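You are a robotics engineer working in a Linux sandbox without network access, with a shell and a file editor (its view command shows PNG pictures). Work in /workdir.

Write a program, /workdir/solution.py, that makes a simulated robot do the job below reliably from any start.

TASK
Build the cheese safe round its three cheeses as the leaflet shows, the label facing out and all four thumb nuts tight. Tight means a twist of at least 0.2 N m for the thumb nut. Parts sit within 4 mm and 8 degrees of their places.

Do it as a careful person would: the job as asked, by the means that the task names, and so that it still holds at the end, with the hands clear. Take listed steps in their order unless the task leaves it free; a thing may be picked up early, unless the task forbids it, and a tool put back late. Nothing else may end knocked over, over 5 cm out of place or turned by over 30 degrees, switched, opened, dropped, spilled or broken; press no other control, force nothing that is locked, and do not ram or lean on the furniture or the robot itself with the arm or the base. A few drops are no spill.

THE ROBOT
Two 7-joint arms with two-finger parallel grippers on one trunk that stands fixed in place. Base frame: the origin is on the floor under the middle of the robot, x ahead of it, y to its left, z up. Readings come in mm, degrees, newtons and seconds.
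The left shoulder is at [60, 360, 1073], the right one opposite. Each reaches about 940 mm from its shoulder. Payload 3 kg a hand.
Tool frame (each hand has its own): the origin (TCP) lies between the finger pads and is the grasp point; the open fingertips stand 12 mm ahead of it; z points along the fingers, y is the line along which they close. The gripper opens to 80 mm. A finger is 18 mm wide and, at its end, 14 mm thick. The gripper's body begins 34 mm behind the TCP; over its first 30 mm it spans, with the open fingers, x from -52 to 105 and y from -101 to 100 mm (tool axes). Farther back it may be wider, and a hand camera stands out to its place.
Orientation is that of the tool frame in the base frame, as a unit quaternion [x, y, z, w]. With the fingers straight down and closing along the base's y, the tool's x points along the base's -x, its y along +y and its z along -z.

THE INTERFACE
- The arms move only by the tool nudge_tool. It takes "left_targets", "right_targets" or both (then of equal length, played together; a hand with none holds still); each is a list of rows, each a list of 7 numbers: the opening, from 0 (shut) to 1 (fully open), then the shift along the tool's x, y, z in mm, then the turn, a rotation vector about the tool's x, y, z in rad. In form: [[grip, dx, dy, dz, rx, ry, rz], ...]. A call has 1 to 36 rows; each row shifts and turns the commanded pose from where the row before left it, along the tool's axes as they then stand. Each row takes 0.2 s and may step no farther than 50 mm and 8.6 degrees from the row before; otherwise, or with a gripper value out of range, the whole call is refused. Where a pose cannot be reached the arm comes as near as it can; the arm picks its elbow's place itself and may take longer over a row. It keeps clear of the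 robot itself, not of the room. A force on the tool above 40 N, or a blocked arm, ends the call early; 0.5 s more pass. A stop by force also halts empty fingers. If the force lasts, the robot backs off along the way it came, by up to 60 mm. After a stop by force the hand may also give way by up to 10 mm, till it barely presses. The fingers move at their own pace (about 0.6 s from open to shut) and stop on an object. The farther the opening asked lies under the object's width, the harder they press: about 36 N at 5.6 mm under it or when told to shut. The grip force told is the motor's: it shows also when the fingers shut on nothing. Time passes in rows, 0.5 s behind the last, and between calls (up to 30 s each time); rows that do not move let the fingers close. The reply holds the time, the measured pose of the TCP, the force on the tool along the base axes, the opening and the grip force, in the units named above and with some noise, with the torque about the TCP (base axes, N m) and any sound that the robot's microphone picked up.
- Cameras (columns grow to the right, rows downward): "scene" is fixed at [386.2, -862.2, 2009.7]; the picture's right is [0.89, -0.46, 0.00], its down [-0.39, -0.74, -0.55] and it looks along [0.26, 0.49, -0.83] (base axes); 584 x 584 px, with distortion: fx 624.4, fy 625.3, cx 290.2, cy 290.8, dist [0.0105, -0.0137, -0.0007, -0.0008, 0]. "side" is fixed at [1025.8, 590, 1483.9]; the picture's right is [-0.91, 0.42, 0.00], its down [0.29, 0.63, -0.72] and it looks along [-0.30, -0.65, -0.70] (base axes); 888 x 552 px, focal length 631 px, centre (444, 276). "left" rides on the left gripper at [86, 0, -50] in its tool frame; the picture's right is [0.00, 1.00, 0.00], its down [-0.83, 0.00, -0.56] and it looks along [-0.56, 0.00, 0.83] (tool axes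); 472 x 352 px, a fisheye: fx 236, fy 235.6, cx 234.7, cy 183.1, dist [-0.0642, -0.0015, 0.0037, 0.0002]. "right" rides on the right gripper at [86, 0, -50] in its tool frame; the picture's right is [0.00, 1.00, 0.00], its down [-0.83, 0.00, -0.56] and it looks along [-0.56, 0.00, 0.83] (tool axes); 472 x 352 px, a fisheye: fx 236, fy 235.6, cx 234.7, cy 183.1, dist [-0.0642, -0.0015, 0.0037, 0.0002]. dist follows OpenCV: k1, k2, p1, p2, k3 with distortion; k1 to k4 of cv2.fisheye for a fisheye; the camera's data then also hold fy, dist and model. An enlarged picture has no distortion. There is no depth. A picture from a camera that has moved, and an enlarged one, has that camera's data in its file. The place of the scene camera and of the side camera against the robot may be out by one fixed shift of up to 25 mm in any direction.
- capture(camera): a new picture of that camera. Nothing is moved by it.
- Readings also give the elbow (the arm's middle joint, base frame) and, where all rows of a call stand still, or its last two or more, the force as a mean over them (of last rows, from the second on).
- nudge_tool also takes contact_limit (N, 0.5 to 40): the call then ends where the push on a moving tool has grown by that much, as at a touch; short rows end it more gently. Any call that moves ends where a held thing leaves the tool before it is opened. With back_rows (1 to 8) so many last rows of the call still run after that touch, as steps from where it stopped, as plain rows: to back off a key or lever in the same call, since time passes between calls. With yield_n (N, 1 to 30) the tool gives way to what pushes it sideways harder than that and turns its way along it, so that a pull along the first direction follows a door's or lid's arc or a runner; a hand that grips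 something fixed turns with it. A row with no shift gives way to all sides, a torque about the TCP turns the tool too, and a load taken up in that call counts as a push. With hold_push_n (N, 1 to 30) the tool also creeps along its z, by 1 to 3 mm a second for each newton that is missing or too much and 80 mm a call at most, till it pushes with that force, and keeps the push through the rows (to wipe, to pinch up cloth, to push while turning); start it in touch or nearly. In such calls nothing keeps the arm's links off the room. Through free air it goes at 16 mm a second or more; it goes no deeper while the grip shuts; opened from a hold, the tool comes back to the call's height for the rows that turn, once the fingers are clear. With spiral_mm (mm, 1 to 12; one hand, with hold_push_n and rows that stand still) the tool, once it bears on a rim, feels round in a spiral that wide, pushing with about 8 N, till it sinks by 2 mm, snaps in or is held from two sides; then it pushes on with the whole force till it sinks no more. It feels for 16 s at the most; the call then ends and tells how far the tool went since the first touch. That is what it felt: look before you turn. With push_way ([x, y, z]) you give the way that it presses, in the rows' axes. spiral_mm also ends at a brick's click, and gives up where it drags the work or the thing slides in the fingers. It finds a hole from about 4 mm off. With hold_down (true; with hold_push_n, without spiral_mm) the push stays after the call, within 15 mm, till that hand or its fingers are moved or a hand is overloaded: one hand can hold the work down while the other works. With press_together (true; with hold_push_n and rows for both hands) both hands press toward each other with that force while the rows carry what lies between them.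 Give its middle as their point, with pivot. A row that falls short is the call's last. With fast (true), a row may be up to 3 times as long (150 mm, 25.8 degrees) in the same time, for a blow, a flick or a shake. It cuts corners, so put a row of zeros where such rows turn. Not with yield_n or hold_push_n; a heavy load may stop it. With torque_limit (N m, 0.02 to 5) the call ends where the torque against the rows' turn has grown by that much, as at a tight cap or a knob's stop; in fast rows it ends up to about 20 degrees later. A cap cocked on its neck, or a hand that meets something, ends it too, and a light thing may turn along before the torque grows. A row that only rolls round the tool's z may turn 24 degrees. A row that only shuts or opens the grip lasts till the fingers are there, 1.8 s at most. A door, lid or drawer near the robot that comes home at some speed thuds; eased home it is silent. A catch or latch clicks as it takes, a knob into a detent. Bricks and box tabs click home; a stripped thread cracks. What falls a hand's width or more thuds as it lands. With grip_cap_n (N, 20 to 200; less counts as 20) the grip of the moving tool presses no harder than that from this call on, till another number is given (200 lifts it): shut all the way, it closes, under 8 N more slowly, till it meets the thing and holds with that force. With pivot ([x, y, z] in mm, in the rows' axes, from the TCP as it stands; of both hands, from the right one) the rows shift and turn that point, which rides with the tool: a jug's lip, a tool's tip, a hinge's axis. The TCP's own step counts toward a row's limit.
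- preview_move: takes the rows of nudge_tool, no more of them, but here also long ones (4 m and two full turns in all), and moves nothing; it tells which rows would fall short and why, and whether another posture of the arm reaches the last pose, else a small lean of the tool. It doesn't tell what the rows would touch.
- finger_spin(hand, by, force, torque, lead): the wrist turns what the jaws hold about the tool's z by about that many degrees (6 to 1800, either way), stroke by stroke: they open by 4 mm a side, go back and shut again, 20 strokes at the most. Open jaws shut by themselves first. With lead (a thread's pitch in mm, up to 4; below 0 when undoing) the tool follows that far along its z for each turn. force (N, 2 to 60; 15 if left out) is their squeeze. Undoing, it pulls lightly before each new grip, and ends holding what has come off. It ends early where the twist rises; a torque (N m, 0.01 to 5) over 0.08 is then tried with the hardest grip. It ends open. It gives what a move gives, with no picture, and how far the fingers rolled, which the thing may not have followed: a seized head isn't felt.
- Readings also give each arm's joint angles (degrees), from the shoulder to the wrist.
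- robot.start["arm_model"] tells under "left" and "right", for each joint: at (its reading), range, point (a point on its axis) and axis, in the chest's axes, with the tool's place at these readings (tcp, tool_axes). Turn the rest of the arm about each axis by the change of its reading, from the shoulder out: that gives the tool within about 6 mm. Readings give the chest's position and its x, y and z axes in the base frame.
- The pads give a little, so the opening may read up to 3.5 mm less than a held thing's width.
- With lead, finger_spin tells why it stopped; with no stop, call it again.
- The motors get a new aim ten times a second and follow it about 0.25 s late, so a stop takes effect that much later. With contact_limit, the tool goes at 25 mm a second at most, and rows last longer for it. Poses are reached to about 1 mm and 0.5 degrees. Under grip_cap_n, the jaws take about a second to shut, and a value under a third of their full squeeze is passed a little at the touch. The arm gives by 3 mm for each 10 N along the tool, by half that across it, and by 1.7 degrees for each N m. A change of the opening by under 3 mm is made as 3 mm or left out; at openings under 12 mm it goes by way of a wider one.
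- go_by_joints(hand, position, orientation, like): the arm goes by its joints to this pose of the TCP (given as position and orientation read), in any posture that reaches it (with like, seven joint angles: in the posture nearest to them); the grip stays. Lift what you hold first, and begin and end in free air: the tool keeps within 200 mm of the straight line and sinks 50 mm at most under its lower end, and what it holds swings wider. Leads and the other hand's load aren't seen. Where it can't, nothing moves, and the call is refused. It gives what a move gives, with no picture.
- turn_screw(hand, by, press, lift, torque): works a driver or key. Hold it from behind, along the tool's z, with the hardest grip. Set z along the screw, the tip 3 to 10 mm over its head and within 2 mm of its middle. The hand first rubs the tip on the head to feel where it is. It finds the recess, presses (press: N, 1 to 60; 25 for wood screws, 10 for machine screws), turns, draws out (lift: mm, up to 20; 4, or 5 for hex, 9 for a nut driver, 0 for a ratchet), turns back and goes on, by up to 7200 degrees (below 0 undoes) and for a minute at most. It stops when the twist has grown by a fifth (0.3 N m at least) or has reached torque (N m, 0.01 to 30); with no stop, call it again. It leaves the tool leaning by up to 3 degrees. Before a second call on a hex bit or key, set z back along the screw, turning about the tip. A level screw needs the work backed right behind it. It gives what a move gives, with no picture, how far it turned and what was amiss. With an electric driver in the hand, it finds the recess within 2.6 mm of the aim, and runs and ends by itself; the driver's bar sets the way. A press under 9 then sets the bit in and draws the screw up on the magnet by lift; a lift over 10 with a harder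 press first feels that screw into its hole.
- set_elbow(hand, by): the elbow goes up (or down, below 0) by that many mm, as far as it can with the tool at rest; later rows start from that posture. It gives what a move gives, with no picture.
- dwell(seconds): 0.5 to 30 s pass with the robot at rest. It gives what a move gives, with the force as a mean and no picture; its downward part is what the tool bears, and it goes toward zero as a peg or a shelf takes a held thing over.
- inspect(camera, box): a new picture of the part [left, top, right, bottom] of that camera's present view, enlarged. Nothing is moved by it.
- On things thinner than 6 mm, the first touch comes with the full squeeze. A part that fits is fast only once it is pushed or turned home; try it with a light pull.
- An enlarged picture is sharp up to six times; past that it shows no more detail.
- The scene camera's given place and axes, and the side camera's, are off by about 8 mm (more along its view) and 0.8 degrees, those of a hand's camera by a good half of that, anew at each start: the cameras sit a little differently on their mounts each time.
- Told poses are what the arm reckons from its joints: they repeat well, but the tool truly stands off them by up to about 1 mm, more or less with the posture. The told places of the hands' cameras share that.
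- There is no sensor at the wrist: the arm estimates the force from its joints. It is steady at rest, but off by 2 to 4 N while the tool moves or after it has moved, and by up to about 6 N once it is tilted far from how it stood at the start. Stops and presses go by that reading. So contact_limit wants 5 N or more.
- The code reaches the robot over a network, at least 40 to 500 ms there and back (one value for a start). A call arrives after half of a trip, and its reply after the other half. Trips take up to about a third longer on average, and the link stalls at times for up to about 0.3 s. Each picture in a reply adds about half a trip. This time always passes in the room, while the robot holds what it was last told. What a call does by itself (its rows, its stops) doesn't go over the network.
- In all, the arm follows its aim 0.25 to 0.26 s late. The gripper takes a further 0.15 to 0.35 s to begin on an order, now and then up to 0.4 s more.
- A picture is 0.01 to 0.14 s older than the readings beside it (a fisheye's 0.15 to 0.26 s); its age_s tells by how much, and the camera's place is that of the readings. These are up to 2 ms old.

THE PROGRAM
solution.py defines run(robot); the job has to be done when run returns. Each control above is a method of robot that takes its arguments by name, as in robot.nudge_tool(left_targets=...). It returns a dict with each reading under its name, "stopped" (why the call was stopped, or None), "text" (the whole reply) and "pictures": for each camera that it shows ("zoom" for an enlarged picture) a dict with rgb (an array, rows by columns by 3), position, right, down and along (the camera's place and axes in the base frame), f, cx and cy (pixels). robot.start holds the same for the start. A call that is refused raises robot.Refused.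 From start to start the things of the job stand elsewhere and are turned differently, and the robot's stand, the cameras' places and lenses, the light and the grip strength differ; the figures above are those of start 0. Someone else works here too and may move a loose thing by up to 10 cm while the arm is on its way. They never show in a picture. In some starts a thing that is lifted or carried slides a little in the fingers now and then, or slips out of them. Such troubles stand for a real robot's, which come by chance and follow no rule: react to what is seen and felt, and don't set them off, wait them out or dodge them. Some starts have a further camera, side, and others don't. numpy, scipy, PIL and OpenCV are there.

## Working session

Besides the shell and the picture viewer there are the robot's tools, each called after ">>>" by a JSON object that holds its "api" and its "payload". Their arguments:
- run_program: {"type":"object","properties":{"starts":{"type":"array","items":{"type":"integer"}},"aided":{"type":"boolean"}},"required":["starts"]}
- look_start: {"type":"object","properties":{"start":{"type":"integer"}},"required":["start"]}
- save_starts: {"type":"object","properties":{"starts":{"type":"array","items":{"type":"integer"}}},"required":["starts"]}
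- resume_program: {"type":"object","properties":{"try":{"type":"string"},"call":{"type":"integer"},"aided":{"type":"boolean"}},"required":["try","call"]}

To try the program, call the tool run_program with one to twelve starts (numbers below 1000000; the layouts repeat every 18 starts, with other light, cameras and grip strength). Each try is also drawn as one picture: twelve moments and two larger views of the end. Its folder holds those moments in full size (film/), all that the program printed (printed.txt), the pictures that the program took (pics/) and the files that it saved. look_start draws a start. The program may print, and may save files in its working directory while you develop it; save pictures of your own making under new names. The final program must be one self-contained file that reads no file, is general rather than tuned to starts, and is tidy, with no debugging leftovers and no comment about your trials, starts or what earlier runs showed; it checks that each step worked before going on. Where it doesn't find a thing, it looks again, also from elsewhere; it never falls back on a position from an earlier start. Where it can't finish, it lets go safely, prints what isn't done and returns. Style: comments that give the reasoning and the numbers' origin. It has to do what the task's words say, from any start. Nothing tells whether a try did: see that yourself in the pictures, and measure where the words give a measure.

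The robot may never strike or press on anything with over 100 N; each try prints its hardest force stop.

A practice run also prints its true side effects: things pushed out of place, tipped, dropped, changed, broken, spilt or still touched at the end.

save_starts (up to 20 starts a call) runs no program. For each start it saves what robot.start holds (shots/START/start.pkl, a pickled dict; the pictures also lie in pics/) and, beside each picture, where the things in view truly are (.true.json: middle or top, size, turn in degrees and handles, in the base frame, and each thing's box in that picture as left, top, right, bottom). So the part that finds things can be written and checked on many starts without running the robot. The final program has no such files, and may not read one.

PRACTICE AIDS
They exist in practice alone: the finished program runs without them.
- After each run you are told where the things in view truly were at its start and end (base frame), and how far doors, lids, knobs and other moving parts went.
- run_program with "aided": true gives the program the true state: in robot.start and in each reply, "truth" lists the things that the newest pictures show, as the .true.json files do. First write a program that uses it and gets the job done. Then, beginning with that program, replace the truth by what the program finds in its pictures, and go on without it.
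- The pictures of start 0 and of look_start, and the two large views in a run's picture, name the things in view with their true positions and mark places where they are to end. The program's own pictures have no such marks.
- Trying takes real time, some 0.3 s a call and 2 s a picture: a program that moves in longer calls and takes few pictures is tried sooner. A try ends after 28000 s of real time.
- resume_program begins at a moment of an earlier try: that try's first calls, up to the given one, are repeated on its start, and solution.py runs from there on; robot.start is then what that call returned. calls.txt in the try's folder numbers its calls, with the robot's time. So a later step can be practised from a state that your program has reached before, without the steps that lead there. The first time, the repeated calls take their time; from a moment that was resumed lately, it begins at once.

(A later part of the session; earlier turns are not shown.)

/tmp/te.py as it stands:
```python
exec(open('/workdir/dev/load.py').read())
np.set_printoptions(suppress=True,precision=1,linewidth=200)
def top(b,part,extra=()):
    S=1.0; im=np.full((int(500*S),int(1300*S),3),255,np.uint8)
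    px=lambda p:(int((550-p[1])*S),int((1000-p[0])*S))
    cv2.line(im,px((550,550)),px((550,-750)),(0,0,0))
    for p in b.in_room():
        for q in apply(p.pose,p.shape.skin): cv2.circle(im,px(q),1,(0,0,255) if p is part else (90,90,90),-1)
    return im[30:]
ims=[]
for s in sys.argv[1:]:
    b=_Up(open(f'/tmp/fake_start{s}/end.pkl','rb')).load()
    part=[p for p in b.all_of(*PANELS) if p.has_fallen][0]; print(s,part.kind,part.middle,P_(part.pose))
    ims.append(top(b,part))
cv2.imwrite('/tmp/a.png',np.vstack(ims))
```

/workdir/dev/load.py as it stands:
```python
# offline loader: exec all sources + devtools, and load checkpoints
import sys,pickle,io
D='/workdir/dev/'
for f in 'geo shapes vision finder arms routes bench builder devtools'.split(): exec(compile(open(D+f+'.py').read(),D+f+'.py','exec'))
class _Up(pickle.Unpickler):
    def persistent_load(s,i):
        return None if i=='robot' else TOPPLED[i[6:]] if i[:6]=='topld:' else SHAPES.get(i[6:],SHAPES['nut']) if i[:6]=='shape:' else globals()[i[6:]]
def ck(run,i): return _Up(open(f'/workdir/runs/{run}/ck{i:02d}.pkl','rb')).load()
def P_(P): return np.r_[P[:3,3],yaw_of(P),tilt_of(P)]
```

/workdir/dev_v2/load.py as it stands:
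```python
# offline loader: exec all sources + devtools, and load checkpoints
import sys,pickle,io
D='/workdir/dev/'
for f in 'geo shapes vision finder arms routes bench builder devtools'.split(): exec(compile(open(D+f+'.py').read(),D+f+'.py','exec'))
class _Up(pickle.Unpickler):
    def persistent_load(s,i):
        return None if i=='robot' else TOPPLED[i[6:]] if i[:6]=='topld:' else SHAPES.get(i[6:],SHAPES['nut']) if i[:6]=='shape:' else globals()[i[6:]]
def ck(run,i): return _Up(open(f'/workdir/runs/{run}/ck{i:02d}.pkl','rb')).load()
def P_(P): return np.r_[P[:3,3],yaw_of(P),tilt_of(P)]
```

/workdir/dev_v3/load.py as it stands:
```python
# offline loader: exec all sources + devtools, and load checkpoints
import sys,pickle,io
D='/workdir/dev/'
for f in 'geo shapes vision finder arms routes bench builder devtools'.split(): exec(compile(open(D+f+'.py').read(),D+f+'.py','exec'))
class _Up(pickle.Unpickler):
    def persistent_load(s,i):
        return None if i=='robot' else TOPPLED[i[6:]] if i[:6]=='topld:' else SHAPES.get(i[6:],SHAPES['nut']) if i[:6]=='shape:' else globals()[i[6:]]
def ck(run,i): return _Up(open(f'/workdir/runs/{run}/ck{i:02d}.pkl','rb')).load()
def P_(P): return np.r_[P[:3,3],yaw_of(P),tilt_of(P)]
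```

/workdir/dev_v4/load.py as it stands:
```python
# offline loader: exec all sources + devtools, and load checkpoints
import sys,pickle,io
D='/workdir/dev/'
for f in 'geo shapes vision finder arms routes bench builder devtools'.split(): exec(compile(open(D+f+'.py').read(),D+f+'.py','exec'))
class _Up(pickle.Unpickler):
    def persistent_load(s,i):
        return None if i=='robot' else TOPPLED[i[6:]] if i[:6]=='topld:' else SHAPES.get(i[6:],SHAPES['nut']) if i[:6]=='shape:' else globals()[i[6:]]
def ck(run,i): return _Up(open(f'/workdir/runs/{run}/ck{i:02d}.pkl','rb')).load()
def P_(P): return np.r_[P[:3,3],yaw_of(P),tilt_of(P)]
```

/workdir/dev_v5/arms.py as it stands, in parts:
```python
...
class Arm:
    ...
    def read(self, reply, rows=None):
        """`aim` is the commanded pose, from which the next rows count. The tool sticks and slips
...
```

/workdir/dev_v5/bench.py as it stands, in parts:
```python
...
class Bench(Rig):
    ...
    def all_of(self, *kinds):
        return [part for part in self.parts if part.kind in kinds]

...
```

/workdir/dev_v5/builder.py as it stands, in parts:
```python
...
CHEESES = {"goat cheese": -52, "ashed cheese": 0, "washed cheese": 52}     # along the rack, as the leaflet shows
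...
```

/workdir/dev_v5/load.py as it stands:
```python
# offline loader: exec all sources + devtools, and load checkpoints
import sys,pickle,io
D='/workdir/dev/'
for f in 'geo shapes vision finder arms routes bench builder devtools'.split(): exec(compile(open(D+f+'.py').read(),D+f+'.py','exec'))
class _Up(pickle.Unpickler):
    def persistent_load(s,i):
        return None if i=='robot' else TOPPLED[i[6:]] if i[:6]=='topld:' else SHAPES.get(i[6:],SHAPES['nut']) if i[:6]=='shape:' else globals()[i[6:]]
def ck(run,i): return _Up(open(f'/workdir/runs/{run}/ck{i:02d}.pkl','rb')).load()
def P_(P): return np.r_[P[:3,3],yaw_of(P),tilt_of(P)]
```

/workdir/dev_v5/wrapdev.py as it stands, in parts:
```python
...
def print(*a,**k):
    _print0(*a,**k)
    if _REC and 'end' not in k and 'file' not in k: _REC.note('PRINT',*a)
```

>>> {"api": "run_program", "payload": {"starts": [31,38,40,50,51,30,49,52,43,44,33,35]}}

```text
start 31: the program ran to its end; ended at 1153 s after 636 calls; force stops 1, the hardest at 40 N; side effects: none; picture: runs/020_start31/film.png
truly, at the start (base frame, mm): cheese safe base middle [836.0, -78.0, 823.0], turned -96.0 degrees; grooved post middle [632.0, 123.0, 805.0], turned -81.0 degrees; grooved post middle [622.0, 169.0, 805.0], turned 104.0 degrees; grooved post middle [625.0, 239.0, 805.0], turned -4.0 degrees; grooved post middle [672.0, 317.0, 805.0], turned 176.0 degrees; slatted rack middle [659.0, -440.0, 754.0], turned -97.0 degrees; goat cheese middle [623.0, -211.0, 763.0], turned -92.0 degrees; ashed cheese middle [621.0, -286.0, 772.0], turned -92.0 degrees; washed cheese middle [625.0, -136.0, 766.0], turned -92.0 degrees; long gauze panel middle [793.0, 323.0, 810.0], turned 8.0 degrees; short gauze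 panel middle [800.0, 272.0, 810.0], turned 8.0 degrees; short gauze panel middle [807.0, 220.0, 810.0], turned 8.0 degrees; labelled gauze panel middle [814.0, 163.0, 810.0], turned 8.0 degrees; cheese safe roof middle [876.0, -413.0, 757.0], turned -90.0 degrees; thumb nut middle [598.0, -14.0, 749.0], turned -105.0 degrees; thumb nut middle [610.0, 56.0, 749.0], turned -120.0 degrees
truly, at the end (base frame, mm): cheese safe base middle [669.0, -454.0, 823.0], turned -91.0 degrees; grooved post middle [736.0, -552.0, 819.0], turned 88.0 degrees; grooved post middle [741.0, -361.0, 819.0], turned 178.0 degrees; grooved post middle [596.0, -547.0, 819.0], turned -1.0 degrees; grooved post middle [601.0, -357.0, 819.0], turned -92.0 degrees; slatted rack middle [668.0, -455.0, 768.0], turned -91.0 degrees; goat cheese middle [671.0, -403.0, 780.0], turned -92.0 degrees; ashed cheese middle [669.0, -454.0, 789.0], turned -92.0 degrees; washed cheese middle [669.0, -507.0, 783.0], turned -91.0 degrees; long gauze panel middle [739.0, -457.0, 822.0], turned -92.0 degrees; short gauze panel middle [666.0, -549.0, 822.0], turned 178.0 degrees; short gauze panel middle [671.0, -359.0, 822.0], turned -2.0 degrees; labelled gauze panel middle [593.0, -452.0, 822.0], turned -91.0 degrees; cheese safe roof middle [670.0, -455.0, 901.0], turned -91.0 degrees; thumb nut middle [597.0, -548.0, 908.0], turned 140.0 degrees; thumb nut middle [737.0, -551.0, 908.0], turned 54.0 degrees
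0 look round 19; 1 clear the roof out of the way 34; 2 bring the base within reach 14; 3 rack 26; 4 slide the base to the work place 17; 5 goat cheese 21; 6 ashed cheese 25; 7 washed cheese 26; 8 post 1 44; 9 post 2 38; 10 post 3 66; Starting the step again: stopped in row 14 (left hand): the held thing left the tool; the commanded pose is now the measured one.
11 post 4 87; 12 long panel 75; 13 short panel 71; Starting the step again: stopped in row 14 (right hand): the held thing left the tool; the commanded pose is now the measured one.
14 short panel 315; 15 labelled panel 65; 16 roof 31; 17 nut 1 32; 18 nut 2 34; 19 nut 3 39; 20 nut 4 66; DONE 1153

start 38: the program ran to its end; ended at 865 s after 514 calls; force stops 0; side effects: none; picture: runs/020_start38/film.png
truly, at the start (base frame, mm): cheese safe base middle [817.0, -90.0, 823.0], turned -93.0 degrees; grooved post middle [682.0, 125.0, 805.0], turned -95.0 degrees; grooved post middle [719.0, 208.0, 805.0], turned 103.0 degrees; grooved post middle [605.0, 259.0, 805.0], turned 19.0 degrees; grooved post middle [773.0, 374.0, 805.0], turned 141.0 degrees; slatted rack middle [644.0, -400.0, 754.0], turned -90.0 degrees; goat cheese middle [621.0, -164.0, 763.0], turned -96.0 degrees; ashed cheese middle [613.0, -239.0, 772.0], turned -96.0 degrees; washed cheese middle [629.0, -90.0, 766.0], turned -96.0 degrees; long gauze panel middle [881.0, 273.0, 810.0], turned -25.0 degrees; short gauze panel middle [859.0, 226.0, 810.0], turned -25.0 degrees; short gauze panel middle [838.0, 178.0, 810.0], turned -25.0 degrees; labelled gauze panel middle [814.0, 126.0, 810.0], turned -25.0 degrees; cheese safe roof middle [839.0, -368.0, 757.0], turned -74.0 degrees; thumb nut middle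 [612.0, -1.0, 749.0], turned -82.0 degrees; thumb nut middle [594.0, 101.0, 749.0], turned -92.0 degrees
truly, at the end (base frame, mm): cheese safe base middle [679.0, -419.0, 823.0], turned -95.0 degrees; grooved post middle [741.0, -520.0, 819.0], turned 85.0 degrees; grooved post middle [757.0, -330.0, 819.0], turned 176.0 degrees; grooved post middle [601.0, -508.0, 819.0], turned -5.0 degrees; grooved post middle [616.0, -318.0, 819.0], turned -95.0 degrees; slatted rack middle [678.0, -420.0, 768.0], turned -95.0 degrees; goat cheese middle [683.0, -367.0, 780.0], turned -94.0 degrees; ashed cheese middle [680.0, -418.0, 789.0], turned -95.0 degrees; washed cheese middle [675.0, -472.0, 783.0], turned -94.0 degrees; long gauze panel middle [749.0, -425.0, 822.0], turned -95.0 degrees; short gauze panel middle [687.0, -324.0, 822.0], turned 175.0 degrees; short gauze panel middle [670.0, -514.0, 822.0], turned 175.0 degrees; labelled gauze panel middle [603.0, -413.0, 822.0], turned -94.0 degrees; cheese safe roof middle [679.0, -419.0, 901.0], turned -95.0 degrees; thumb nut middle [756.0, -330.0, 908.0], turned 111.0 degrees; thumb nut middle [617.0, -318.0, 908.0], turned 87.0 degrees
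0 look round 19; 1 clear the roof out of the way 34; 2 bring the base within reach 0; 3 rack 22; 4 slide the base to the work place 20; 5 goat cheese 20; 6 ashed cheese 25; 7 washed cheese 23; 8 post 1 42; 9 post 2 55; 10 post 3 60; 11 post 4 64; 12 long panel 73; 13 short panel 66; 14 short panel 68; 15 labelled panel 57; 16 roof 34; 17 nut 1 32; 18 nut 2 34; Starting the step again: the nut isn't where it was.
19 nut 3 76; 20 nut 4 35; DONE 865

start 40: the program ran to its end; ended at 948 s after 518 calls; force stops 0; side effects: none; picture: runs/020_start40/film.png
truly, at the start (base frame, mm): cheese safe base middle [819.0, -106.0, 823.0], turned -85.0 degrees; grooved post middle [667.0, 81.0, 805.0], turned -71.0 degrees; grooved post middle [643.0, 143.0, 805.0], turned 111.0 degrees; grooved post middle [595.0, 253.0, 805.0], turned -18.0 degrees; grooved post middle [603.0, 200.0, 805.0], turned 175.0 degrees; slatted rack middle [632.0, -469.0, 754.0], turned -81.0 degrees; goat cheese middle [655.0, -180.0, 763.0], turned -93.0 degrees; ashed cheese middle [651.0, -255.0, 772.0], turned -93.0 degrees; washed cheese middle [660.0, -105.0, 766.0], turned -93.0 degrees; long gauze panel middle [799.0, 309.0, 810.0], turned 32.0 degrees; short gauze panel middle [827.0, 265.0, 810.0], turned 32.0 degrees; short gauze panel middle [855.0, 221.0, 810.0], turned 32.0 degrees; labelled gauze panel middle [885.0, 172.0, 810.0], turned 32.0 degrees; cheese safe roof middle [845.0, -432.0, 757.0], turned -73.0 degrees; thumb nut middle [624.0, -1.0, 749.0], turned -89.0 degrees; thumb nut middle [589.0, 94.0, 749.0], turned -68.0 degrees
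truly, at the end (base frame, mm): cheese safe base middle [694.0, -448.0, 823.0], turned -94.0 degrees; grooved post middle [755.0, -549.0, 819.0], turned 85.0 degrees; grooved post middle [771.0, -358.0, 819.0], turned 177.0 degrees; grooved post middle [632.0, -348.0, 819.0], turned -93.0 degrees; grooved post middle [616.0, -538.0, 819.0], turned -5.0 degrees; slatted rack middle [692.0, -449.0, 768.0], turned -94.0 degrees; goat cheese middle [698.0, -398.0, 780.0], turned -94.0 degrees; ashed cheese middle [695.0, -448.0, 789.0], turned -94.0 degrees; washed cheese middle [690.0, -501.0, 783.0], turned -95.0 degrees; long gauze panel middle [764.0, -454.0, 822.0], turned -95.0 degrees; short gauze panel middle [686.0, -543.0, 822.0], turned 175.0 degrees; short gauze panel middle [701.0, -354.0, 822.0], turned 176.0 degrees; labelled gauze panel middle [619.0, -443.0, 822.0], turned -95.0 degrees; cheese safe roof middle [694.0, -448.0, 901.0], turned -94.0 degrees; thumb nut middle [771.0, -359.0, 908.0], turned -177.0 degrees; thumb nut middle [631.0, -348.0, 908.0], turned 103.0 degrees
0 look round 21; 1 clear the roof out of the way 35; 2 bring the base within reach 0; 3 rack 25; 4 slide the base to the work place 17; 5 goat cheese 22; 6 ashed cheese 22; 7 washed cheese 25; 8 post 1 45; 9 post 2 51; 10 post 3 49; 11 post 4 61; 12 long panel 70; Starting the step again: the short panel doesn't reach the base.
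13 short panel 129; 14 short panel 64; 15 labelled panel 62; 16 roof 38; 17 nut 1 43; 18 nut 2 45; Starting the step again: the nut isn't where it was.
19 nut 3 81; 20 nut 4 37; DONE 948

start 50: the program ran to its end; ended at 102 s after 63 calls; force stops 0; side effects: none; picture: runs/020_start50/film.png
truly, at the start (base frame, mm): cheese safe base middle [820.0, -143.0, 823.0], turned -92.0 degrees; grooved post middle [666.0, 130.0, 805.0], turned -95.0 degrees; grooved post middle [664.0, 189.0, 805.0], turned 103.0 degrees; grooved post middle [612.0, 206.0, 805.0], turned -11.0 degrees; grooved post middle [661.0, 259.0, 805.0], turned -165.0 degrees; slatted rack middle [640.0, -443.0, 754.0], turned -98.0 degrees; goat cheese middle [642.0, -210.0, 763.0], turned -91.0 degrees; ashed cheese middle [641.0, -285.0, 772.0], turned -91.0 degrees; washed cheese middle [643.0, -135.0, 766.0], turned -91.0 degrees; long gauze panel middle [768.0, 189.0, 810.0], turned 35.0 degrees; short gauze panel middle [799.0, 147.0, 810.0], turned 35.0 degrees; short gauze panel middle [829.0, 104.0, 810.0], turned 35.0 degrees; labelled gauze panel middle [862.0, 57.0, 810.0], turned 35.0 degrees; cheese safe roof middle [819.0, -413.0, 757.0], turned -86.0 degrees; thumb nut middle [589.0, -9.0, 749.0], turned -83.0 degrees; thumb nut middle [596.0, 105.0, 749.0], turned -124.0 degrees
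truly, at the end (base frame, mm): cheese safe base middle [820.0, -143.0, 823.0], turned -92.0 degrees; grooved post middle [666.0, 130.0, 805.0], turned -95.0 degrees; grooved post middle [664.0, 189.0, 805.0], turned 103.0 degrees; grooved post middle [612.0, 206.0, 805.0], turned -11.0 degrees; grooved post middle [661.0, 259.0, 805.0], turned -165.0 degrees; slatted rack middle [821.0, -143.0, 768.0], turned -93.0 degrees; goat cheese middle [642.0, -210.0, 763.0], turned -91.0 degrees; ashed cheese middle [641.0, -285.0, 772.0], turned -91.0 degrees; washed cheese middle [643.0, -135.0, 766.0], turned -91.0 degrees; long gauze panel middle [768.0, 189.0, 810.0], turned 35.0 degrees; short gauze panel middle [799.0, 147.0, 810.0], turned 35.0 degrees; short gauze panel middle [829.0, 104.0, 810.0], turned 35.0 degrees; labelled gauze panel middle [862.0, 57.0, 810.0], turned 35.0 degrees; cheese safe roof middle [680.0, -689.0, 757.0], turned -180.0 degrees; thumb nut middle [589.0, -9.0, 749.0], turned -83.0 degrees; thumb nut middle [596.0, 105.0, 749.0], turned -124.0 degrees
0 look round 21; 1 clear the roof out of the way 32; 2 bring the base within reach 0; 3 rack 23; 
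FAILED slide the base to the work place Failure('there is no way to slide the base to where the arm can work on it')

start 51: the program ran to its end; ended at 934 s after 588 calls; force stops 0; side effects: none; picture: runs/020_start51/film.png
truly, at the start (base frame, mm): cheese safe base middle [837.0, -112.0, 823.0], turned -75.0 degrees; grooved post middle [676.0, 63.0, 805.0], turned -108.0 degrees; grooved post middle [622.0, 140.0, 805.0], turned 91.0 degrees; grooved post middle [597.0, 214.0, 805.0], turned -22.0 degrees; grooved post middle [596.0, 272.0, 805.0], turned -176.0 degrees; slatted rack middle [642.0, -468.0, 754.0], turned -75.0 degrees; goat cheese middle [626.0, -170.0, 763.0], turned -91.0 degrees; ashed cheese middle [625.0, -245.0, 772.0], turned -91.0 degrees; washed cheese middle [627.0, -95.0, 766.0], turned -91.0 degrees; long gauze panel middle [858.0, 298.0, 810.0], turned -23.0 degrees; short gauze panel middle [838.0, 250.0, 810.0], turned -23.0 degrees; short gauze panel middle [818.0, 202.0, 810.0], turned -23.0 degrees; labelled gauze panel middle [795.0, 149.0, 810.0], turned -23.0 degrees; cheese safe roof middle [854.0, -431.0, 757.0], turned -86.0 degrees; thumb nut middle [627.0, -3.0, 749.0], turned -82.0 degrees; thumb nut middle [728.0, 61.0, 749.0], turned -65.0 degrees
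truly, at the end (base frame, mm): cheese safe base middle [689.0, -434.0, 823.0], turned -94.0 degrees; grooved post middle [752.0, -534.0, 819.0], turned 85.0 degrees; grooved post middle [766.0, -345.0, 819.0], turned 175.0 degrees; grooved post middle [611.0, -524.0, 819.0], turned -4.0 degrees; grooved post middle [626.0, -334.0, 819.0], turned -97.0 degrees; slatted rack middle [688.0, -435.0, 768.0], turned -94.0 degrees; goat cheese middle [693.0, -383.0, 780.0], turned -95.0 degrees; ashed cheese middle [689.0, -433.0, 789.0], turned -95.0 degrees; washed cheese middle [684.0, -488.0, 783.0], turned -95.0 degrees; long gauze panel middle [758.0, -439.0, 822.0], turned -94.0 degrees; short gauze panel middle [697.0, -340.0, 822.0], turned 176.0 degrees; short gauze panel middle [682.0, -529.0, 822.0], turned 176.0 degrees; labelled gauze panel middle [613.0, -429.0, 822.0], turned -95.0 degrees; cheese safe roof middle [689.0, -435.0, 901.0], turned -94.0 degrees; thumb nut middle [766.0, -345.0, 908.0], turned 103.0 degrees; thumb nut middle [627.0, -334.0, 908.0], turned 162.0 degrees
0 look round 18; 1 clear the roof out of the way 32; 2 bring the base within reach 14; 3 rack 24; 4 slide the base to the work place 14; 5 goat cheese 20; 6 ashed cheese 22; 7 washed cheese 22; 8 post 1 45; 9 post 2 40; 10 post 3 40; 11 post 4 52; 12 long panel 67; Starting the step again: the short panel isn't where it was.
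Starting the step again: the fingers met something on their way round the short panel.
Starting the step again: the fingers met something on their way round the short panel.
Starting the step again: the fingers met something on their way round the short panel.
Starting the step again: the fingers met something on their way round the short panel.
13 short panel 215; 14 short panel 67; 15 labelled panel 57; 16 roof 32; 17 nut 1 30; 18 nut 2 32; 19 nut 3 36; 20 nut 4 52; DONE 934

start 30: the program ran to its end; ended at 1764 s after 795 calls; force stops 0; side effects: none; picture: runs/020_start30/film.png
truly, at the start (base frame, mm): cheese safe base middle [827.0, -116.0, 823.0], turned -80.0 degrees; grooved post middle [692.0, 130.0, 805.0], turned -106.0 degrees; grooved post middle [645.0, 185.0, 805.0], turned 78.0 degrees; grooved post middle [603.0, 247.0, 805.0], turned -17.0 degrees; grooved post middle [668.0, 281.0, 805.0], turned 180.0 degrees; slatted rack middle [638.0, -461.0, 754.0], turned -96.0 degrees; goat cheese middle [618.0, -194.0, 763.0], turned -92.0 degrees; ashed cheese middle [616.0, -269.0, 772.0], turned -92.0 degrees; washed cheese middle [621.0, -119.0, 766.0], turned -92.0 degrees; long gauze panel middle [785.0, 218.0, 810.0], turned 2.0 degrees; short gauze panel middle [787.0, 167.0, 810.0], turned 2.0 degrees; short gauze panel middle [789.0, 115.0, 810.0], turned 2.0 degrees; labelled gauze panel middle [791.0, 57.0, 810.0], turned 2.0 degrees; cheese safe roof middle [859.0, -415.0, 757.0], turned -97.0 degrees; thumb nut middle [615.0, -9.0, 749.0], turned -99.0 degrees; thumb nut middle [621.0, 130.0, 749.0], turned -96.0 degrees
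truly, at the end (base frame, mm): cheese safe base middle [673.0, -455.0, 823.0], turned -93.0 degrees; grooved post middle [738.0, -554.0, 819.0], turned 87.0 degrees; grooved post middle [747.0, -363.0, 819.0], turned -93.0 degrees; grooved post middle [598.0, -547.0, 819.0], turned -3.0 degrees; grooved post middle [607.0, -357.0, 819.0], turned -92.0 degrees; slatted rack middle [671.0, -456.0, 768.0], turned -93.0 degrees; goat cheese middle [675.0, -404.0, 780.0], turned -92.0 degrees; ashed cheese middle [673.0, -455.0, 789.0], turned -92.0 degrees; washed cheese middle [671.0, -508.0, 783.0], turned -93.0 degrees; long gauze panel middle [742.0, -459.0, 822.0], turned -92.0 degrees; short gauze panel middle [669.0, -550.0, 822.0], turned 177.0 degrees; short gauze panel middle [678.0, -360.0, 822.0], turned 178.0 degrees; labelled gauze panel middle [597.0, -452.0, 822.0], turned -93.0 degrees; cheese safe roof middle [672.0, -456.0, 901.0], turned -92.0 degrees; thumb nut middle [738.0, -553.0, 908.0], turned 117.0 degrees; thumb nut middle [599.0, -547.0, 908.0], turned 49.0 degrees
0 look round 28; 1 clear the roof out of the way 37; 2 bring the base within reach 18; 3 rack 33; 4 slide the base to the work place 19; 5 goat cheese 26; 6 ashed cheese 28; 7 washed cheese 29; Starting the step again: stopped in row 2 (right hand): the held thing left the tool; the commanded pose is now the measured one.
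8 post 1 153; Starting the step again: stopped in row 4 (right hand): the held thing left the tool; the commanded pose is now the measured one.
9 post 2 220; Starting the step again: stopped in row 6 (left hand): the held thing left the tool; the commanded pose is now the measured one.
Starting the step again: stopped in row 14 (right hand): the held thing left the tool; the commanded pose is now the measured one.
10 post 3 197; 11 post 4 74; 12 long panel 83; 13 short panel 80; 14 short panel 81; Starting the step again: stopped in row 5 (right hand): the held thing left the tool; the commanded pose is now the measured one.
Starting the step again: a nut lies in the way.
15 labelled panel 475; 16 roof 39; 17 nut 1 40; 18 nut 2 43; 19 nut 3 45; 
FAILED nut 4 Failure('dev time cap')

start 49: the program ran to its end; ended at 949 s after 527 calls; force stops 0; side effects: none; picture: runs/020_start49/film.png
truly, at the start (base frame, mm): cheese safe base middle [836.0, -78.0, 823.0], turned -96.0 degrees; grooved post middle [632.0, 123.0, 805.0], turned -81.0 degrees; grooved post middle [622.0, 169.0, 805.0], turned 104.0 degrees; grooved post middle [625.0, 239.0, 805.0], turned -4.0 degrees; grooved post middle [672.0, 317.0, 805.0], turned 176.0 degrees; slatted rack middle [659.0, -440.0, 754.0], turned -97.0 degrees; goat cheese middle [623.0, -211.0, 763.0], turned -92.0 degrees; ashed cheese middle [621.0, -286.0, 772.0], turned -92.0 degrees; washed cheese middle [625.0, -136.0, 766.0], turned -92.0 degrees; long gauze panel middle [793.0, 323.0, 810.0], turned 8.0 degrees; short gauze panel middle [800.0, 272.0, 810.0], turned 8.0 degrees; short gauze panel middle [807.0, 220.0, 810.0], turned 8.0 degrees; labelled gauze panel middle [814.0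, 163.0, 810.0], turned 8.0 degrees; cheese safe roof middle [876.0, -413.0, 757.0], turned -90.0 degrees; thumb nut middle [598.0, -14.0, 749.0], turned -105.0 degrees; thumb nut middle [610.0, 56.0, 749.0], turned -120.0 degrees
truly, at the end (base frame, mm): cheese safe base middle [676.0, -455.0, 823.0], turned -93.0 degrees; grooved post middle [742.0, -554.0, 819.0], turned 87.0 degrees; grooved post middle [751.0, -364.0, 819.0], turned 176.0 degrees; grooved post middle [602.0, -548.0, 819.0], turned -3.0 degrees; grooved post middle [610.0, -358.0, 819.0], turned -93.0 degrees; slatted rack middle [675.0, -456.0, 768.0], turned -93.0 degrees; goat cheese middle [679.0, -404.0, 780.0], turned -93.0 degrees; ashed cheese middle [676.0, -455.0, 789.0], turned -93.0 degrees; washed cheese middle [674.0, -508.0, 783.0], turned -93.0 degrees; long gauze panel middle [746.0, -459.0, 822.0], turned -93.0 degrees; short gauze panel middle [673.0, -550.0, 822.0], turned 177.0 degrees; short gauze panel middle [680.0, -360.0, 822.0], turned 178.0 degrees; labelled gauze panel middle [600.0, -453.0, 822.0], turned -93.0 degrees; cheese safe roof middle [677.0, -455.0, 901.0], turned -93.0 degrees; thumb nut middle [750.0, -363.0, 908.0], turned 86.0 degrees; thumb nut middle [602.0, -547.0, 908.0], turned 135.0 degrees
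0 look round 21; 1 clear the roof out of the way 37; 2 bring the base within reach 14; Starting the step again: stopped in row 5 (right hand): the held thing left the tool; the commanded pose is now the measured one.
3 rack 70; 4 slide the base to the work place 17; 5 goat cheese 22; 6 ashed cheese 30; 7 washed cheese 27; 8 post 1 42; 9 post 2 40; 10 post 3 64; 11 post 4 58; 12 long panel 77; 13 short panel 74; 14 short panel 72; 15 labelled panel 66; 16 roof 36; 17 nut 1 35; 18 nut 2 35; 19 nut 3 47; 20 nut 4 60; DONE 948

start 52: the program ran to its end; ended at 1197 s after 602 calls; force stops 0; side effects: none; picture: runs/020_start52/film.png
truly, at the start (base frame, mm): cheese safe base middle [804.0, -59.0, 823.0], turned -94.0 degrees; grooved post middle [667.0, 111.0, 805.0], turned -108.0 degrees; grooved post middle [589.0, 186.0, 805.0], turned 92.0 degrees; grooved post middle [631.0, 231.0, 805.0], turned 9.0 degrees; grooved post middle [728.0, 277.0, 805.0], turned 179.0 degrees; slatted rack middle [695.0, -462.0, 754.0], turned -89.0 degrees; goat cheese middle [625.0, -179.0, 763.0], turned -87.0 degrees; ashed cheese middle [628.0, -254.0, 772.0], turned -87.0 degrees; washed cheese middle [621.0, -104.0, 766.0], turned -87.0 degrees; long gauze panel middle [889.0, 317.0, 810.0], turned -23.0 degrees; short gauze panel middle [869.0, 269.0, 810.0], turned -23.0 degrees; short gauze panel middle [848.0, 221.0, 810.0], turned -23.0 degrees; labelled gauze panel middle [826.0, 168.0, 810.0], turned -23.0 degrees; cheese safe roof middle [859.0, -368.0, 757.0], turned -95.0 degrees; thumb nut middle [609.0, -15.0, 749.0], turned -71.0 degrees; thumb nut middle [614.0, 90.0, 749.0], turned -61.0 degrees
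truly, at the end (base frame, mm): cheese safe base middle [678.0, -438.0, 823.0], turned -90.0 degrees; grooved post middle [748.0, -533.0, 819.0], turned 90.0 degrees; grooved post middle [748.0, -343.0, 819.0], turned 180.0 degrees; grooved post middle [608.0, -533.0, 819.0], turned 0.0 degrees; grooved post middle [608.0, -343.0, 819.0], turned -90.0 degrees; slatted rack middle [677.0, -438.0, 768.0], turned -90.0 degrees; goat cheese middle [678.0, -387.0, 780.0], turned -90.0 degrees; ashed cheese middle [678.0, -436.0, 789.0], turned -90.0 degrees; washed cheese middle [678.0, -491.0, 783.0], turned -90.0 degrees; long gauze panel middle [748.0, -437.0, 822.0], turned -90.0 degrees; short gauze panel middle [679.0, -343.0, 822.0], turned -180.0 degrees; short gauze panel middle [679.0, -533.0, 822.0], turned 180.0 degrees; labelled gauze panel middle [702.0, -190.0, 752.0], turned -113.0 degrees; cheese safe roof middle [680.0, -690.0, 757.0], turned 180.0 degrees; thumb nut middle [625.0, -199.0, 757.0], turned -86.0 degrees; thumb nut middle [628.0, -259.0, 757.0], turned -30.0 degrees
0 look round 18; 1 clear the roof out of the way 32; 2 bring the base within reach 0; Starting the step again: the rack isn't where it was.
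3 rack 49; 4 slide the base to the work place 15; 5 goat cheese 22; 6 ashed cheese 19; 7 washed cheese 23; 8 post 1 43; 9 post 2 42; 10 post 3 56; 11 post 4 58; Starting the step again: askew (injected).
12 long panel 90; Starting the step again: askew (injected).
13 short panel 92; Starting the step again: askew (injected).
14 short panel 323; Starting the step again: askew (injected).
Starting the step again: the labelled panel isn't where it was.
Starting the step again: a nut lies in the way.
Starting the step again: a nut lies in the way.
Starting the step again: a nut lies in the way.
Starting the step again: a nut lies in the way.
Starting the step again: a nut lies in the way.
Starting the step again: a nut lies in the way.

FAILED labelled panel Failure('it went wrong eight times')

start 43: the program ran to its end; ended at 1453 s after 638 calls; force stops 2, the hardest at 40 N; side effects: safe roof on the floor; picture: runs/020_start43/film.png
truly, at the start (base frame, mm): cheese safe base middle [831.0, -126.0, 823.0], turned -101.0 degrees; grooved post middle [713.0, 174.0, 805.0], turned -86.0 degrees; grooved post middle [649.0, 151.0, 805.0], turned 59.0 degrees; grooved post middle [591.0, 162.0, 805.0], turned 6.0 degrees; grooved post middle [643.0, 203.0, 805.0], turned -177.0 degrees; slatted rack middle [643.0, -426.0, 754.0], turned -103.0 degrees; goat cheese middle [638.0, -188.0, 763.0], turned -96.0 degrees; ashed cheese middle [630.0, -262.0, 772.0], turned -96.0 degrees; washed cheese middle [645.0, -113.0, 766.0], turned -96.0 degrees; long gauze panel middle [804.0, 275.0, 810.0], turned 0.0 degrees; short gauze panel middle [804.0, 223.0, 810.0], turned 0.0 degrees; short gauze panel middle [804.0, 171.0, 810.0], turned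 0.0 degrees; labelled gauze panel middle [804.0, 114.0, 810.0], turned 0.0 degrees; cheese safe roof middle [837.0, -430.0, 757.0], turned -89.0 degrees; thumb nut middle [585.0, -22.0, 749.0], turned -75.0 degrees; thumb nut middle [595.0, 83.0, 749.0], turned -104.0 degrees
truly, at the end (base frame, mm): cheese safe base middle [613.0, -540.0, 823.0], turned -74.0 degrees; grooved post middle [572.0, -651.0, 819.0], turned 15.0 degrees; grooved post middle [706.0, -613.0, 819.0], turned 102.0 degrees; grooved post middle [654.0, -430.0, 825.0], turned 148.0 degrees; grooved post middle [521.0, -468.0, 819.0], turned -76.0 degrees; slatted rack middle [613.0, -541.0, 768.0], turned -74.0 degrees; goat cheese middle [662.0, -476.0, 775.0], turned -65.0 degrees; ashed cheese middle [786.0, -518.0, 757.0], turned 102.0 degrees; washed cheese middle [796.0, -556.0, 758.0], turned -89.0 degrees; long gauze panel middle [799.0, -179.0, 802.0], turned -120.0 degrees; short gauze panel middle [804.0, 223.0, 810.0], turned 0.0 degrees; short gauze panel middle [804.0, 171.0, 810.0], turned 0.0 degrees; labelled gauze panel middle [804.0, 114.0, 810.0], turned 0.0 degrees; cheese safe roof middle [806.0, -865.0, 17.0], turned -148.0 degrees; thumb nut middle [640.0, 161.0, 749.0], turned -105.0 degrees; thumb nut middle [800.0, -280.0, 749.0], turned -62.0 degrees
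0 look round 22; 1 clear the roof out of the way 34; 2 bring the base within reach 0; 3 rack 26; 4 slide the base to the work place 17; 5 goat cheese 25; 6 ashed cheese 24; 7 washed cheese 28; 8 post 1 44; 9 post 2 40; 10 post 3 70; 11 post 4 63; Starting the step again: the held thing left the tool (injected).
Starting the step again: stopped in row 15 (right hand): the force on the tool passed its limit at 40 N (the readings are from after the stop); the commanded pose is now the measured one.
Starting the step again: stopped in row 16 (right hand): the force on the tool passed its limit at 40 N (the readings are from after the stop); the commanded pose is now the measured one.

FAILED long panel Failure('the base is not to be found')

start 44: the program ran to its end; ended at 1446 s after 675 calls; force stops 0; side effects: none; picture: runs/020_start44/film.png
truly, at the start (base frame, mm): cheese safe base middle [827.0, -99.0, 823.0], turned -71.0 degrees; grooved post middle [651.0, 107.0, 805.0], turned -83.0 degrees; grooved post middle [633.0, 183.0, 805.0], turned 66.0 degrees; grooved post middle [627.0, 242.0, 805.0], turned 12.0 degrees; grooved post middle [674.0, 325.0, 805.0], turned 151.0 degrees; slatted rack middle [655.0, -430.0, 754.0], turned -90.0 degrees; goat cheese middle [637.0, -212.0, 763.0], turned -86.0 degrees; ashed cheese middle [642.0, -287.0, 772.0], turned -86.0 degrees; washed cheese middle [632.0, -137.0, 766.0], turned -86.0 degrees; long gauze panel middle [855.0, 282.0, 810.0], turned -24.0 degrees; short gauze panel middle [834.0, 234.0, 810.0], turned -24.0 degrees; short gauze panel middle [812.0, 187.0, 810.0], turned -24.0 degrees; labelled gauze panel middle [789.0, 134.0, 810.0], turned -24.0 degrees; cheese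 safe roof middle [819.0, -386.0, 757.0], turned -86.0 degrees; thumb nut middle [593.0, -20.0, 749.0], turned -83.0 degrees; thumb nut middle [597.0, 92.0, 749.0], turned -93.0 degrees
truly, at the end (base frame, mm): cheese safe base middle [673.0, -460.0, 823.0], turned -90.0 degrees; grooved post middle [744.0, -555.0, 819.0], turned 92.0 degrees; grooved post middle [743.0, -365.0, 819.0], turned -179.0 degrees; grooved post middle [604.0, -556.0, 819.0], turned 0.0 degrees; grooved post middle [603.0, -366.0, 819.0], turned -87.0 degrees; slatted rack middle [672.0, -461.0, 768.0], turned -90.0 degrees; goat cheese middle [673.0, -409.0, 780.0], turned -89.0 degrees; ashed cheese middle [673.0, -458.0, 789.0], turned -89.0 degrees; washed cheese middle [674.0, -513.0, 783.0], turned -90.0 degrees; long gauze panel middle [744.0, -460.0, 822.0], turned 91.0 degrees; short gauze panel middle [672.0, -366.0, 822.0], turned 0.0 degrees; short gauze panel middle [673.0, -556.0, 822.0], turned 180.0 degrees; labelled gauze panel middle [598.0, -461.0, 822.0], turned -90.0 degrees; cheese safe roof middle [680.0, -690.0, 757.0], turned 180.0 degrees; thumb nut middle [636.0, -211.0, 757.0], turned -98.0 degrees; thumb nut middle [721.0, -239.0, 749.0], turned 177.0 degrees
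0 look round 25; 1 clear the roof out of the way 37; 2 bring the base within reach 17; 3 rack 31; 4 slide the base to the work place 20; 5 goat cheese 28; 6 ashed cheese 24; 7 washed cheese 29; 8 post 1 44; 9 post 2 47; 10 post 3 66; 11 post 4 69; Starting the step again: the held thing left the tool (injected).
12 long panel 381; 13 short panel 83; Starting the step again: the held thing left the tool (injected).
14 short panel 415; Starting the step again: the held thing left the tool (injected).
15 labelled panel 126; DONE 1446

start 33: the program ran to its end; ended at 1319 s after 552 calls; force stops 0; side effects: none; picture: runs/020_start33/film.png
truly, at the start (base frame, mm): cheese safe base middle [837.0, -112.0, 823.0], turned -75.0 degrees; grooved post middle [676.0, 63.0, 805.0], turned -108.0 degrees; grooved post middle [622.0, 140.0, 805.0], turned 91.0 degrees; grooved post middle [597.0, 214.0, 805.0], turned -22.0 degrees; grooved post middle [596.0, 272.0, 805.0], turned -176.0 degrees; slatted rack middle [642.0, -468.0, 754.0], turned -75.0 degrees; goat cheese middle [626.0, -170.0, 763.0], turned -91.0 degrees; ashed cheese middle [625.0, -245.0, 772.0], turned -91.0 degrees; washed cheese middle [627.0, -95.0, 766.0], turned -91.0 degrees; long gauze panel middle [858.0, 298.0, 810.0], turned -23.0 degrees; short gauze panel middle [838.0, 250.0, 810.0], turned -23.0 degrees; short gauze panel middle [818.0, 202.0, 810.0], turned -23.0 degrees; labelled gauze panel middle [795.0, 149.0, 810.0], turned -23.0 degrees; cheese safe roof middle [854.0, -431.0, 757.0], turned -86.0 degrees; thumb nut middle [627.0, -3.0, 749.0], turned -82.0 degrees; thumb nut middle [728.0, 61.0, 749.0], turned -65.0 degrees
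truly, at the end (base frame, mm): cheese safe base middle [685.0, -440.0, 823.0], turned -99.0 degrees; grooved post middle [739.0, -545.0, 819.0], turned 82.0 degrees; grooved post middle [768.0, -358.0, 819.0], turned 170.0 degrees; grooved post middle [600.0, -522.0, 819.0], turned -9.0 degrees; grooved post middle [630.0, -334.0, 819.0], turned -99.0 degrees; slatted rack middle [684.0, -441.0, 768.0], turned -99.0 degrees; goat cheese middle [693.0, -388.0, 780.0], turned -100.0 degrees; ashed cheese middle [686.0, -439.0, 789.0], turned -99.0 degrees; washed cheese middle [676.0, -492.0, 783.0], turned -99.0 degrees; long gauze panel middle [754.0, -451.0, 822.0], turned -99.0 degrees; short gauze panel middle [749.0, -194.0, 755.0], turned -125.0 degrees; short gauze panel middle [669.0, -534.0, 822.0], turned 171.0 degrees; labelled gauze panel middle [795.0, 149.0, 810.0], turned -23.0 degrees; cheese safe roof middle [681.0, -692.0, 757.0], turned -180.0 degrees; thumb nut middle [751.0, -242.0, 749.0], turned -158.0 degrees; thumb nut middle [801.0, -202.0, 749.0], turned -95.0 degrees
0 look round 23; 1 clear the roof out of the way 35; 2 bring the base within reach 15; 3 rack 38; 4 slide the base to the work place 21; 5 goat cheese 23; 6 ashed cheese 30; 7 washed cheese 25; 8 post 1 45; 9 post 2 44; 10 post 3 39; 11 post 4 63; Starting the step again: the held thing left the tool (injected).
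Starting the step again: the nut isn't where it was.
12 long panel 463; 13 short panel 77; Starting the step again: the held thing left the tool (injected).
Starting the step again: a nut lies in the way.
Starting the step again: a nut lies in the way.
Starting the step again: a nut lies in the way.
Starting the step again: a nut lies in the way.
Starting the step again: a nut lies in the way.
Starting the step again: a nut lies in the way.
Starting the step again: a nut lies in the way.

FAILED short panel Failure('it went wrong eight times')

start 35: the program ran to its end; ended at 1708 s after 746 calls; force stops 0; side effects: none; picture: runs/020_start35/film.png
truly, at the start (base frame, mm): cheese safe base middle [837.0, -76.0, 823.0], turned -82.0 degrees; grooved post middle [616.0, 42.0, 805.0], turned -91.0 degrees; grooved post middle [630.0, 173.0, 805.0], turned 79.0 degrees; grooved post middle [677.0, 172.0, 805.0], turned 26.0 degrees; grooved post middle [686.0, 273.0, 805.0], turned -163.0 degrees; slatted rack middle [644.0, -438.0, 754.0], turned -78.0 degrees; goat cheese middle [639.0, -208.0, 763.0], turned -85.0 degrees; ashed cheese middle [646.0, -283.0, 772.0], turned -85.0 degrees; washed cheese middle [632.0, -134.0, 766.0], turned -85.0 degrees; long gauze panel middle [864.0, 318.0, 810.0], turned -21.0 degrees; short gauze panel middle [845.0, 269.0, 810.0], turned -21.0 degrees; short gauze panel middle [827.0, 221.0, 810.0], turned -21.0 degrees; labelled gauze panel middle [806.0, 167.0, 810.0], turned -21.0 degrees; cheese safe roof middle [866.0, -411.0, 757.0], turned -83.0 degrees; thumb nut middle [620.0, 87.0, 749.0], turned -99.0 degrees; thumb nut middle [619.0, -5.0, 749.0], turned -120.0 degrees
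truly, at the end (base frame, mm): cheese safe base middle [730.0, -454.0, 823.0], turned -97.0 degrees; grooved post middle [788.0, -557.0, 819.0], turned 83.0 degrees; grooved post middle [812.0, -367.0, 819.0], turned 173.0 degrees; grooved post middle [649.0, -539.0, 819.0], turned -7.0 degrees; grooved post middle [672.0, -350.0, 819.0], turned -97.0 degrees; slatted rack middle [729.0, -455.0, 768.0], turned -97.0 degrees; goat cheese middle [737.0, -401.0, 780.0], turned -30.0 degrees; ashed cheese middle [731.0, -454.0, 789.0], turned -98.0 degrees; washed cheese middle [724.0, -507.0, 783.0], turned -97.0 degrees; long gauze panel middle [801.0, -462.0, 822.0], turned -97.0 degrees; short gauze panel middle [742.0, -359.0, 822.0], turned 173.0 degrees; short gauze panel middle [719.0, -548.0, 822.0], turned 173.0 degrees; labelled gauze panel middle [800.0, -247.0, 761.0], turned -100.0 degrees; cheese safe roof middle [680.0, -690.0, 757.0], turned 180.0 degrees; thumb nut middle [801.0, -291.0, 749.0], turned -10.0 degrees; thumb nut middle [630.0, -119.0, 757.0], turned -136.0 degrees
0 look round 21; Starting the step again: stopped in row 8 (right hand): the held thing left the tool; the commanded pose is now the measured one.
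1 clear the roof out of the way 77; 2 bring the base within reach 17; 3 rack 32; 4 slide the base to the work place 22; Starting the step again: stopped in row 11 (right hand): the held thing left the tool; the commanded pose is now the measured one.
5 goat cheese 83; 6 ashed cheese 22; 7 washed cheese 26; 8 post 1 48; Starting the step again: stopped in row 36 (right hand): the held thing left the tool; the commanded pose is now the measured one.
9 post 2 101; 10 post 3 61; Starting the step again: stopped in row 7 (left hand): the held thing left the tool; the commanded pose is now the measured one.
11 post 4 116; 12 long panel 79; Starting the step again: the held thing left the tool (injected).
Starting the step again: stopped in row 6 (right hand): the held thing left the tool; the commanded pose is now the measured one.
Starting the step again: stopped in row 18 (right hand): the held thing left the tool; the commanded pose is now the measured one.
13 short panel 496; 14 short panel 74; Starting the step again: the held thing left the tool (injected).
Starting the step again: the fingers met something on their way round the nut.
Starting the step again: a nut lies in the way.
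Starting the step again: a nut lies in the way.
Starting the step again: a nut lies in the way.
Starting the step again: a nut lies in the way.
Starting the step again: a nut lies in the way.
Starting the step again: a nut lies in the way.

FAILED labelled panel Failure('it went wrong eight times')
```

```bash
cd /workdir; cat > /tmp/s50.py <<'E'
exec(open('/tmp/te.py').read().split('ims=[]')[0])
b=ck('020_start50',4)
print([(p.kind,P_(p.pose)) for p in b.all_of('base','rack','roof','slate',*CHEESES)])
cv2.imwrite('/tmp/a.png',top(b,b.base))
E
python3 /tmp/s50.py; dev/lg 020_start50 4 5 200 | head -20
```

```text
[('base', array([ 819.5, -143.6,  740.1,  -92.5,    0. ])), ('roof', array([ 679.7, -690. ,  740. ,  179.9,    0.1])), ('rack', array([ 819.7, -143.9,  754.4,  -92.3,    0.2])), ('slate', array([ 640.7, -211. ,  739.9,   89.4,    0.1])), ('goat cheese', array([ 641.4, -212.2,  748.2,  -90.6,    0. ])), ('ashed cheese', array([ 639.8, -286.8,  748.1,  -90.6,    0. ])), ('washed cheese', array([ 642.4, -137. ,  747.9,  -90.6,    0. ]))]
[53 76] ===== 4 slide the base to the work place
[54 83] play r28 [ 828.1 -226.6 849.9 357.59 -0.12 0.11] w21.4 g0.1 F[-2. 0.8 -0.5] 
[55 83] fit rack sup 0.92 d [ 0.09 0.74 -0.2 0.16 0.07 -0.29] at [ 820.39 -144.07 754.2 -92.54 0.18]
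[56 84] play r2 [ 827.7 -225.8 799.5 357.59 -0.12 0.11] w21.4 g0.2 F[-2.1 -0.2 -0.3] 
[57 86] play r5 [ 828. -226.8 778.9 357.25 0.22 0.23] w21.4 g0.0 F[-0.8 0.7 -0.3] CL7 
[58 87] play r1 [ 828. -226.8 779. 357.25 0.22 0.23] w7.5 g26.0 F[-0.9 0.5 -0.2] 
[58 87] EXC Traceback (most recent call last):
[58 87] PRINT 
[59 88] play l2 [ 639.8 469.9 1020.6 180.11 -0.34 -0.11] w79.9 g0.1 F[ 0.4 -0.3 -0.6] r2 [ 828. -226.8 779. 357.25 0.22 0.23] w7.5 g25.8 F[-1.1 0.6 -0.2] 
[60 90] play r1 [ 828. -226.8 779. 357.25 0.22 0.23] w21.4 g0.1 F[-1. 0.6 -0.2] 
[61 94] play r18 [ 827.6 -226.8 864.3 357.25 0.22 0.23] w21.4 g0.1 F[-0.1 2.3 -0.3] CL12 
[62 95] play l2 [ 639.8 469.9 1019.7 180.11 0. 0.34] w79.9 g0.0 F[-0.5 -0.4 -0.6] 
[63 102] play r28 [ 628.9 -539.5 1021.2 179.89 -0.11 0.11] w21.4 g0.1 F[-0.6 0.8 -0.2] 
```

View /tmp/a.png

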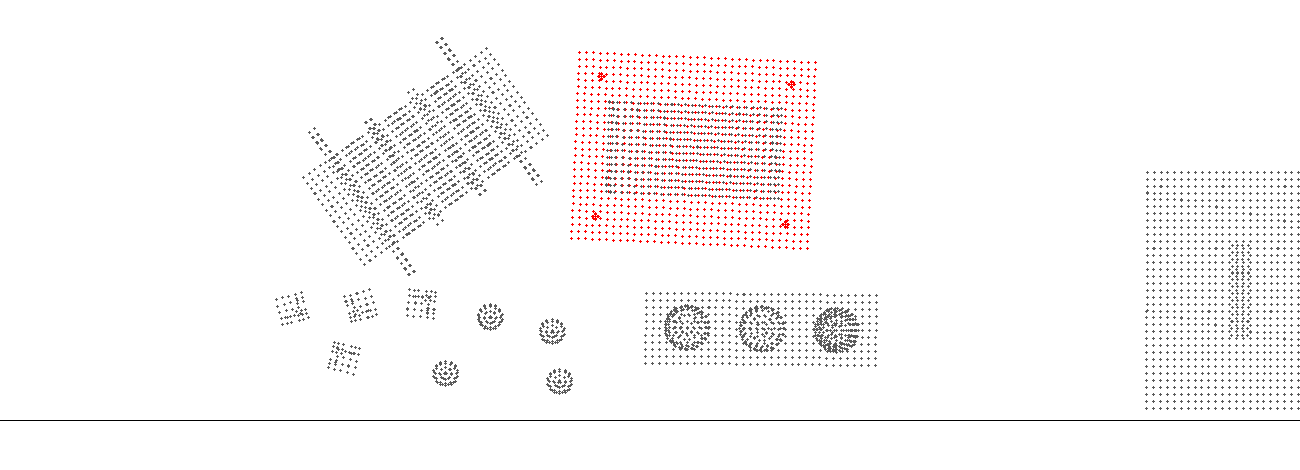

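```bash
cd /workdir; dev/lg 020_start52 14 15 170 | grep -n "PRINT\|INJECT\|make_out close\|fit nut\|fit short\|=====" | head -50
```

```text
1:[338 557] ===== 14 short panel
4:[343 565] fit short panel sup 0.84 d [-4.66 -2.45 -0.23 -0.02 0.05 1.08] at [872.78 268.32 747.47 158.11 0.06]
13:[354 586] fit short panel sup 0.70 d [ 3.93 1.72 1.26 0.41 -0.37 -0.1 ] at [ 758.79 -136.56 750.53 89.61 0.31]
21:[362 602] INJECT regrip
22:[362 602] PRINT Starting the step again: askew (injected).
29:[369 612] fit short panel sup 0.39 d [-0.28 3.25 -0.02 0.12 -0. 0.39] at [ 747.05 -228.61 739.98 60.39 0.12]
37:[381 632] make_out close short panel sup 0.89 middle [ 693.47 -196.87 749.85] yaw -119 tilt 87 up [0.04 1. 0.06]
53:[401 683] make_out close short panel sup 0.94 middle [ 736.49 -178.62 744.1 ] yaw 80 tilt 91 up [-0. 1. -0.01]
55:[403 696] fit nut sup 0.82 d [ 1.55 1.82 0.08 -0. 0. 0. ] at [658.31 -8.79 739.98 -0. 0. ]
66:[415 709] fit nut sup 0.86 d [0.27 1.21 0.06 0. 0. 0. ] at [ 620.8 -110.61 748.09 -120. 0. ]
68:[417 710] fit nut sup 0.88 d [0.79 1.04 0.18 0. 0. 0. ] at [607.53 -14.88 740.06 0. 0. ]
80:[429 723] fit nut sup 0.81 d [-0.81 0.38 0.08 -0. 0. -0. ] at [ 624.86 -199.16 748.07 -120. 0. ]
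82:[431 726] fit nut sup 0.84 d [ 2.69 2.21 0.03 0. 0. -0. ] at [674.69 58.73 739.93 -0. 0. ]
93:[443 738] fit nut sup 0.81 d [-1.47 0.29 0.1 0. 0. 0. ] at [620.29 181.47 740.1 -90. 0. ]
95:[445 740] fit nut sup 0.97 d [-0.12 0.96 0.1 0. -0. 0. ] at [612.39 89.58 739.89 0. 0. ]
107:[457 758] fit nut sup 0.98 d [-1.46 0.63 0.1 -0. 0. 0. ] at [ 626.77 -258.03 748.07 -60. 0. ]
124:[479 808] make_out close short panel sup 0.83 middle [591.17 50.02 743.85] yaw -51 tilt 90 up [0. 1. 0.]
137:[498 848] fit short panel sup 0.72 d [-0.84 -0.1 -0.36 0.13 0.24 -0.04] at [760.02 -39.17 749.14 -90.07 0.4 ]
144:[506 860] fit short panel right sup 0.89 d [ 0. 0.32 0. 0.13 -0. -0.1 ] at [-20.04 -0.32 114.75 0.13 -0.15 0.1 ]
163:[523 881] fit short panel sup 0.82 d [-2.89 -0.69 1.27 0.25 0.46 0.13] at [ 679.59 -342.01 762.16 -179.62 0.53]
```

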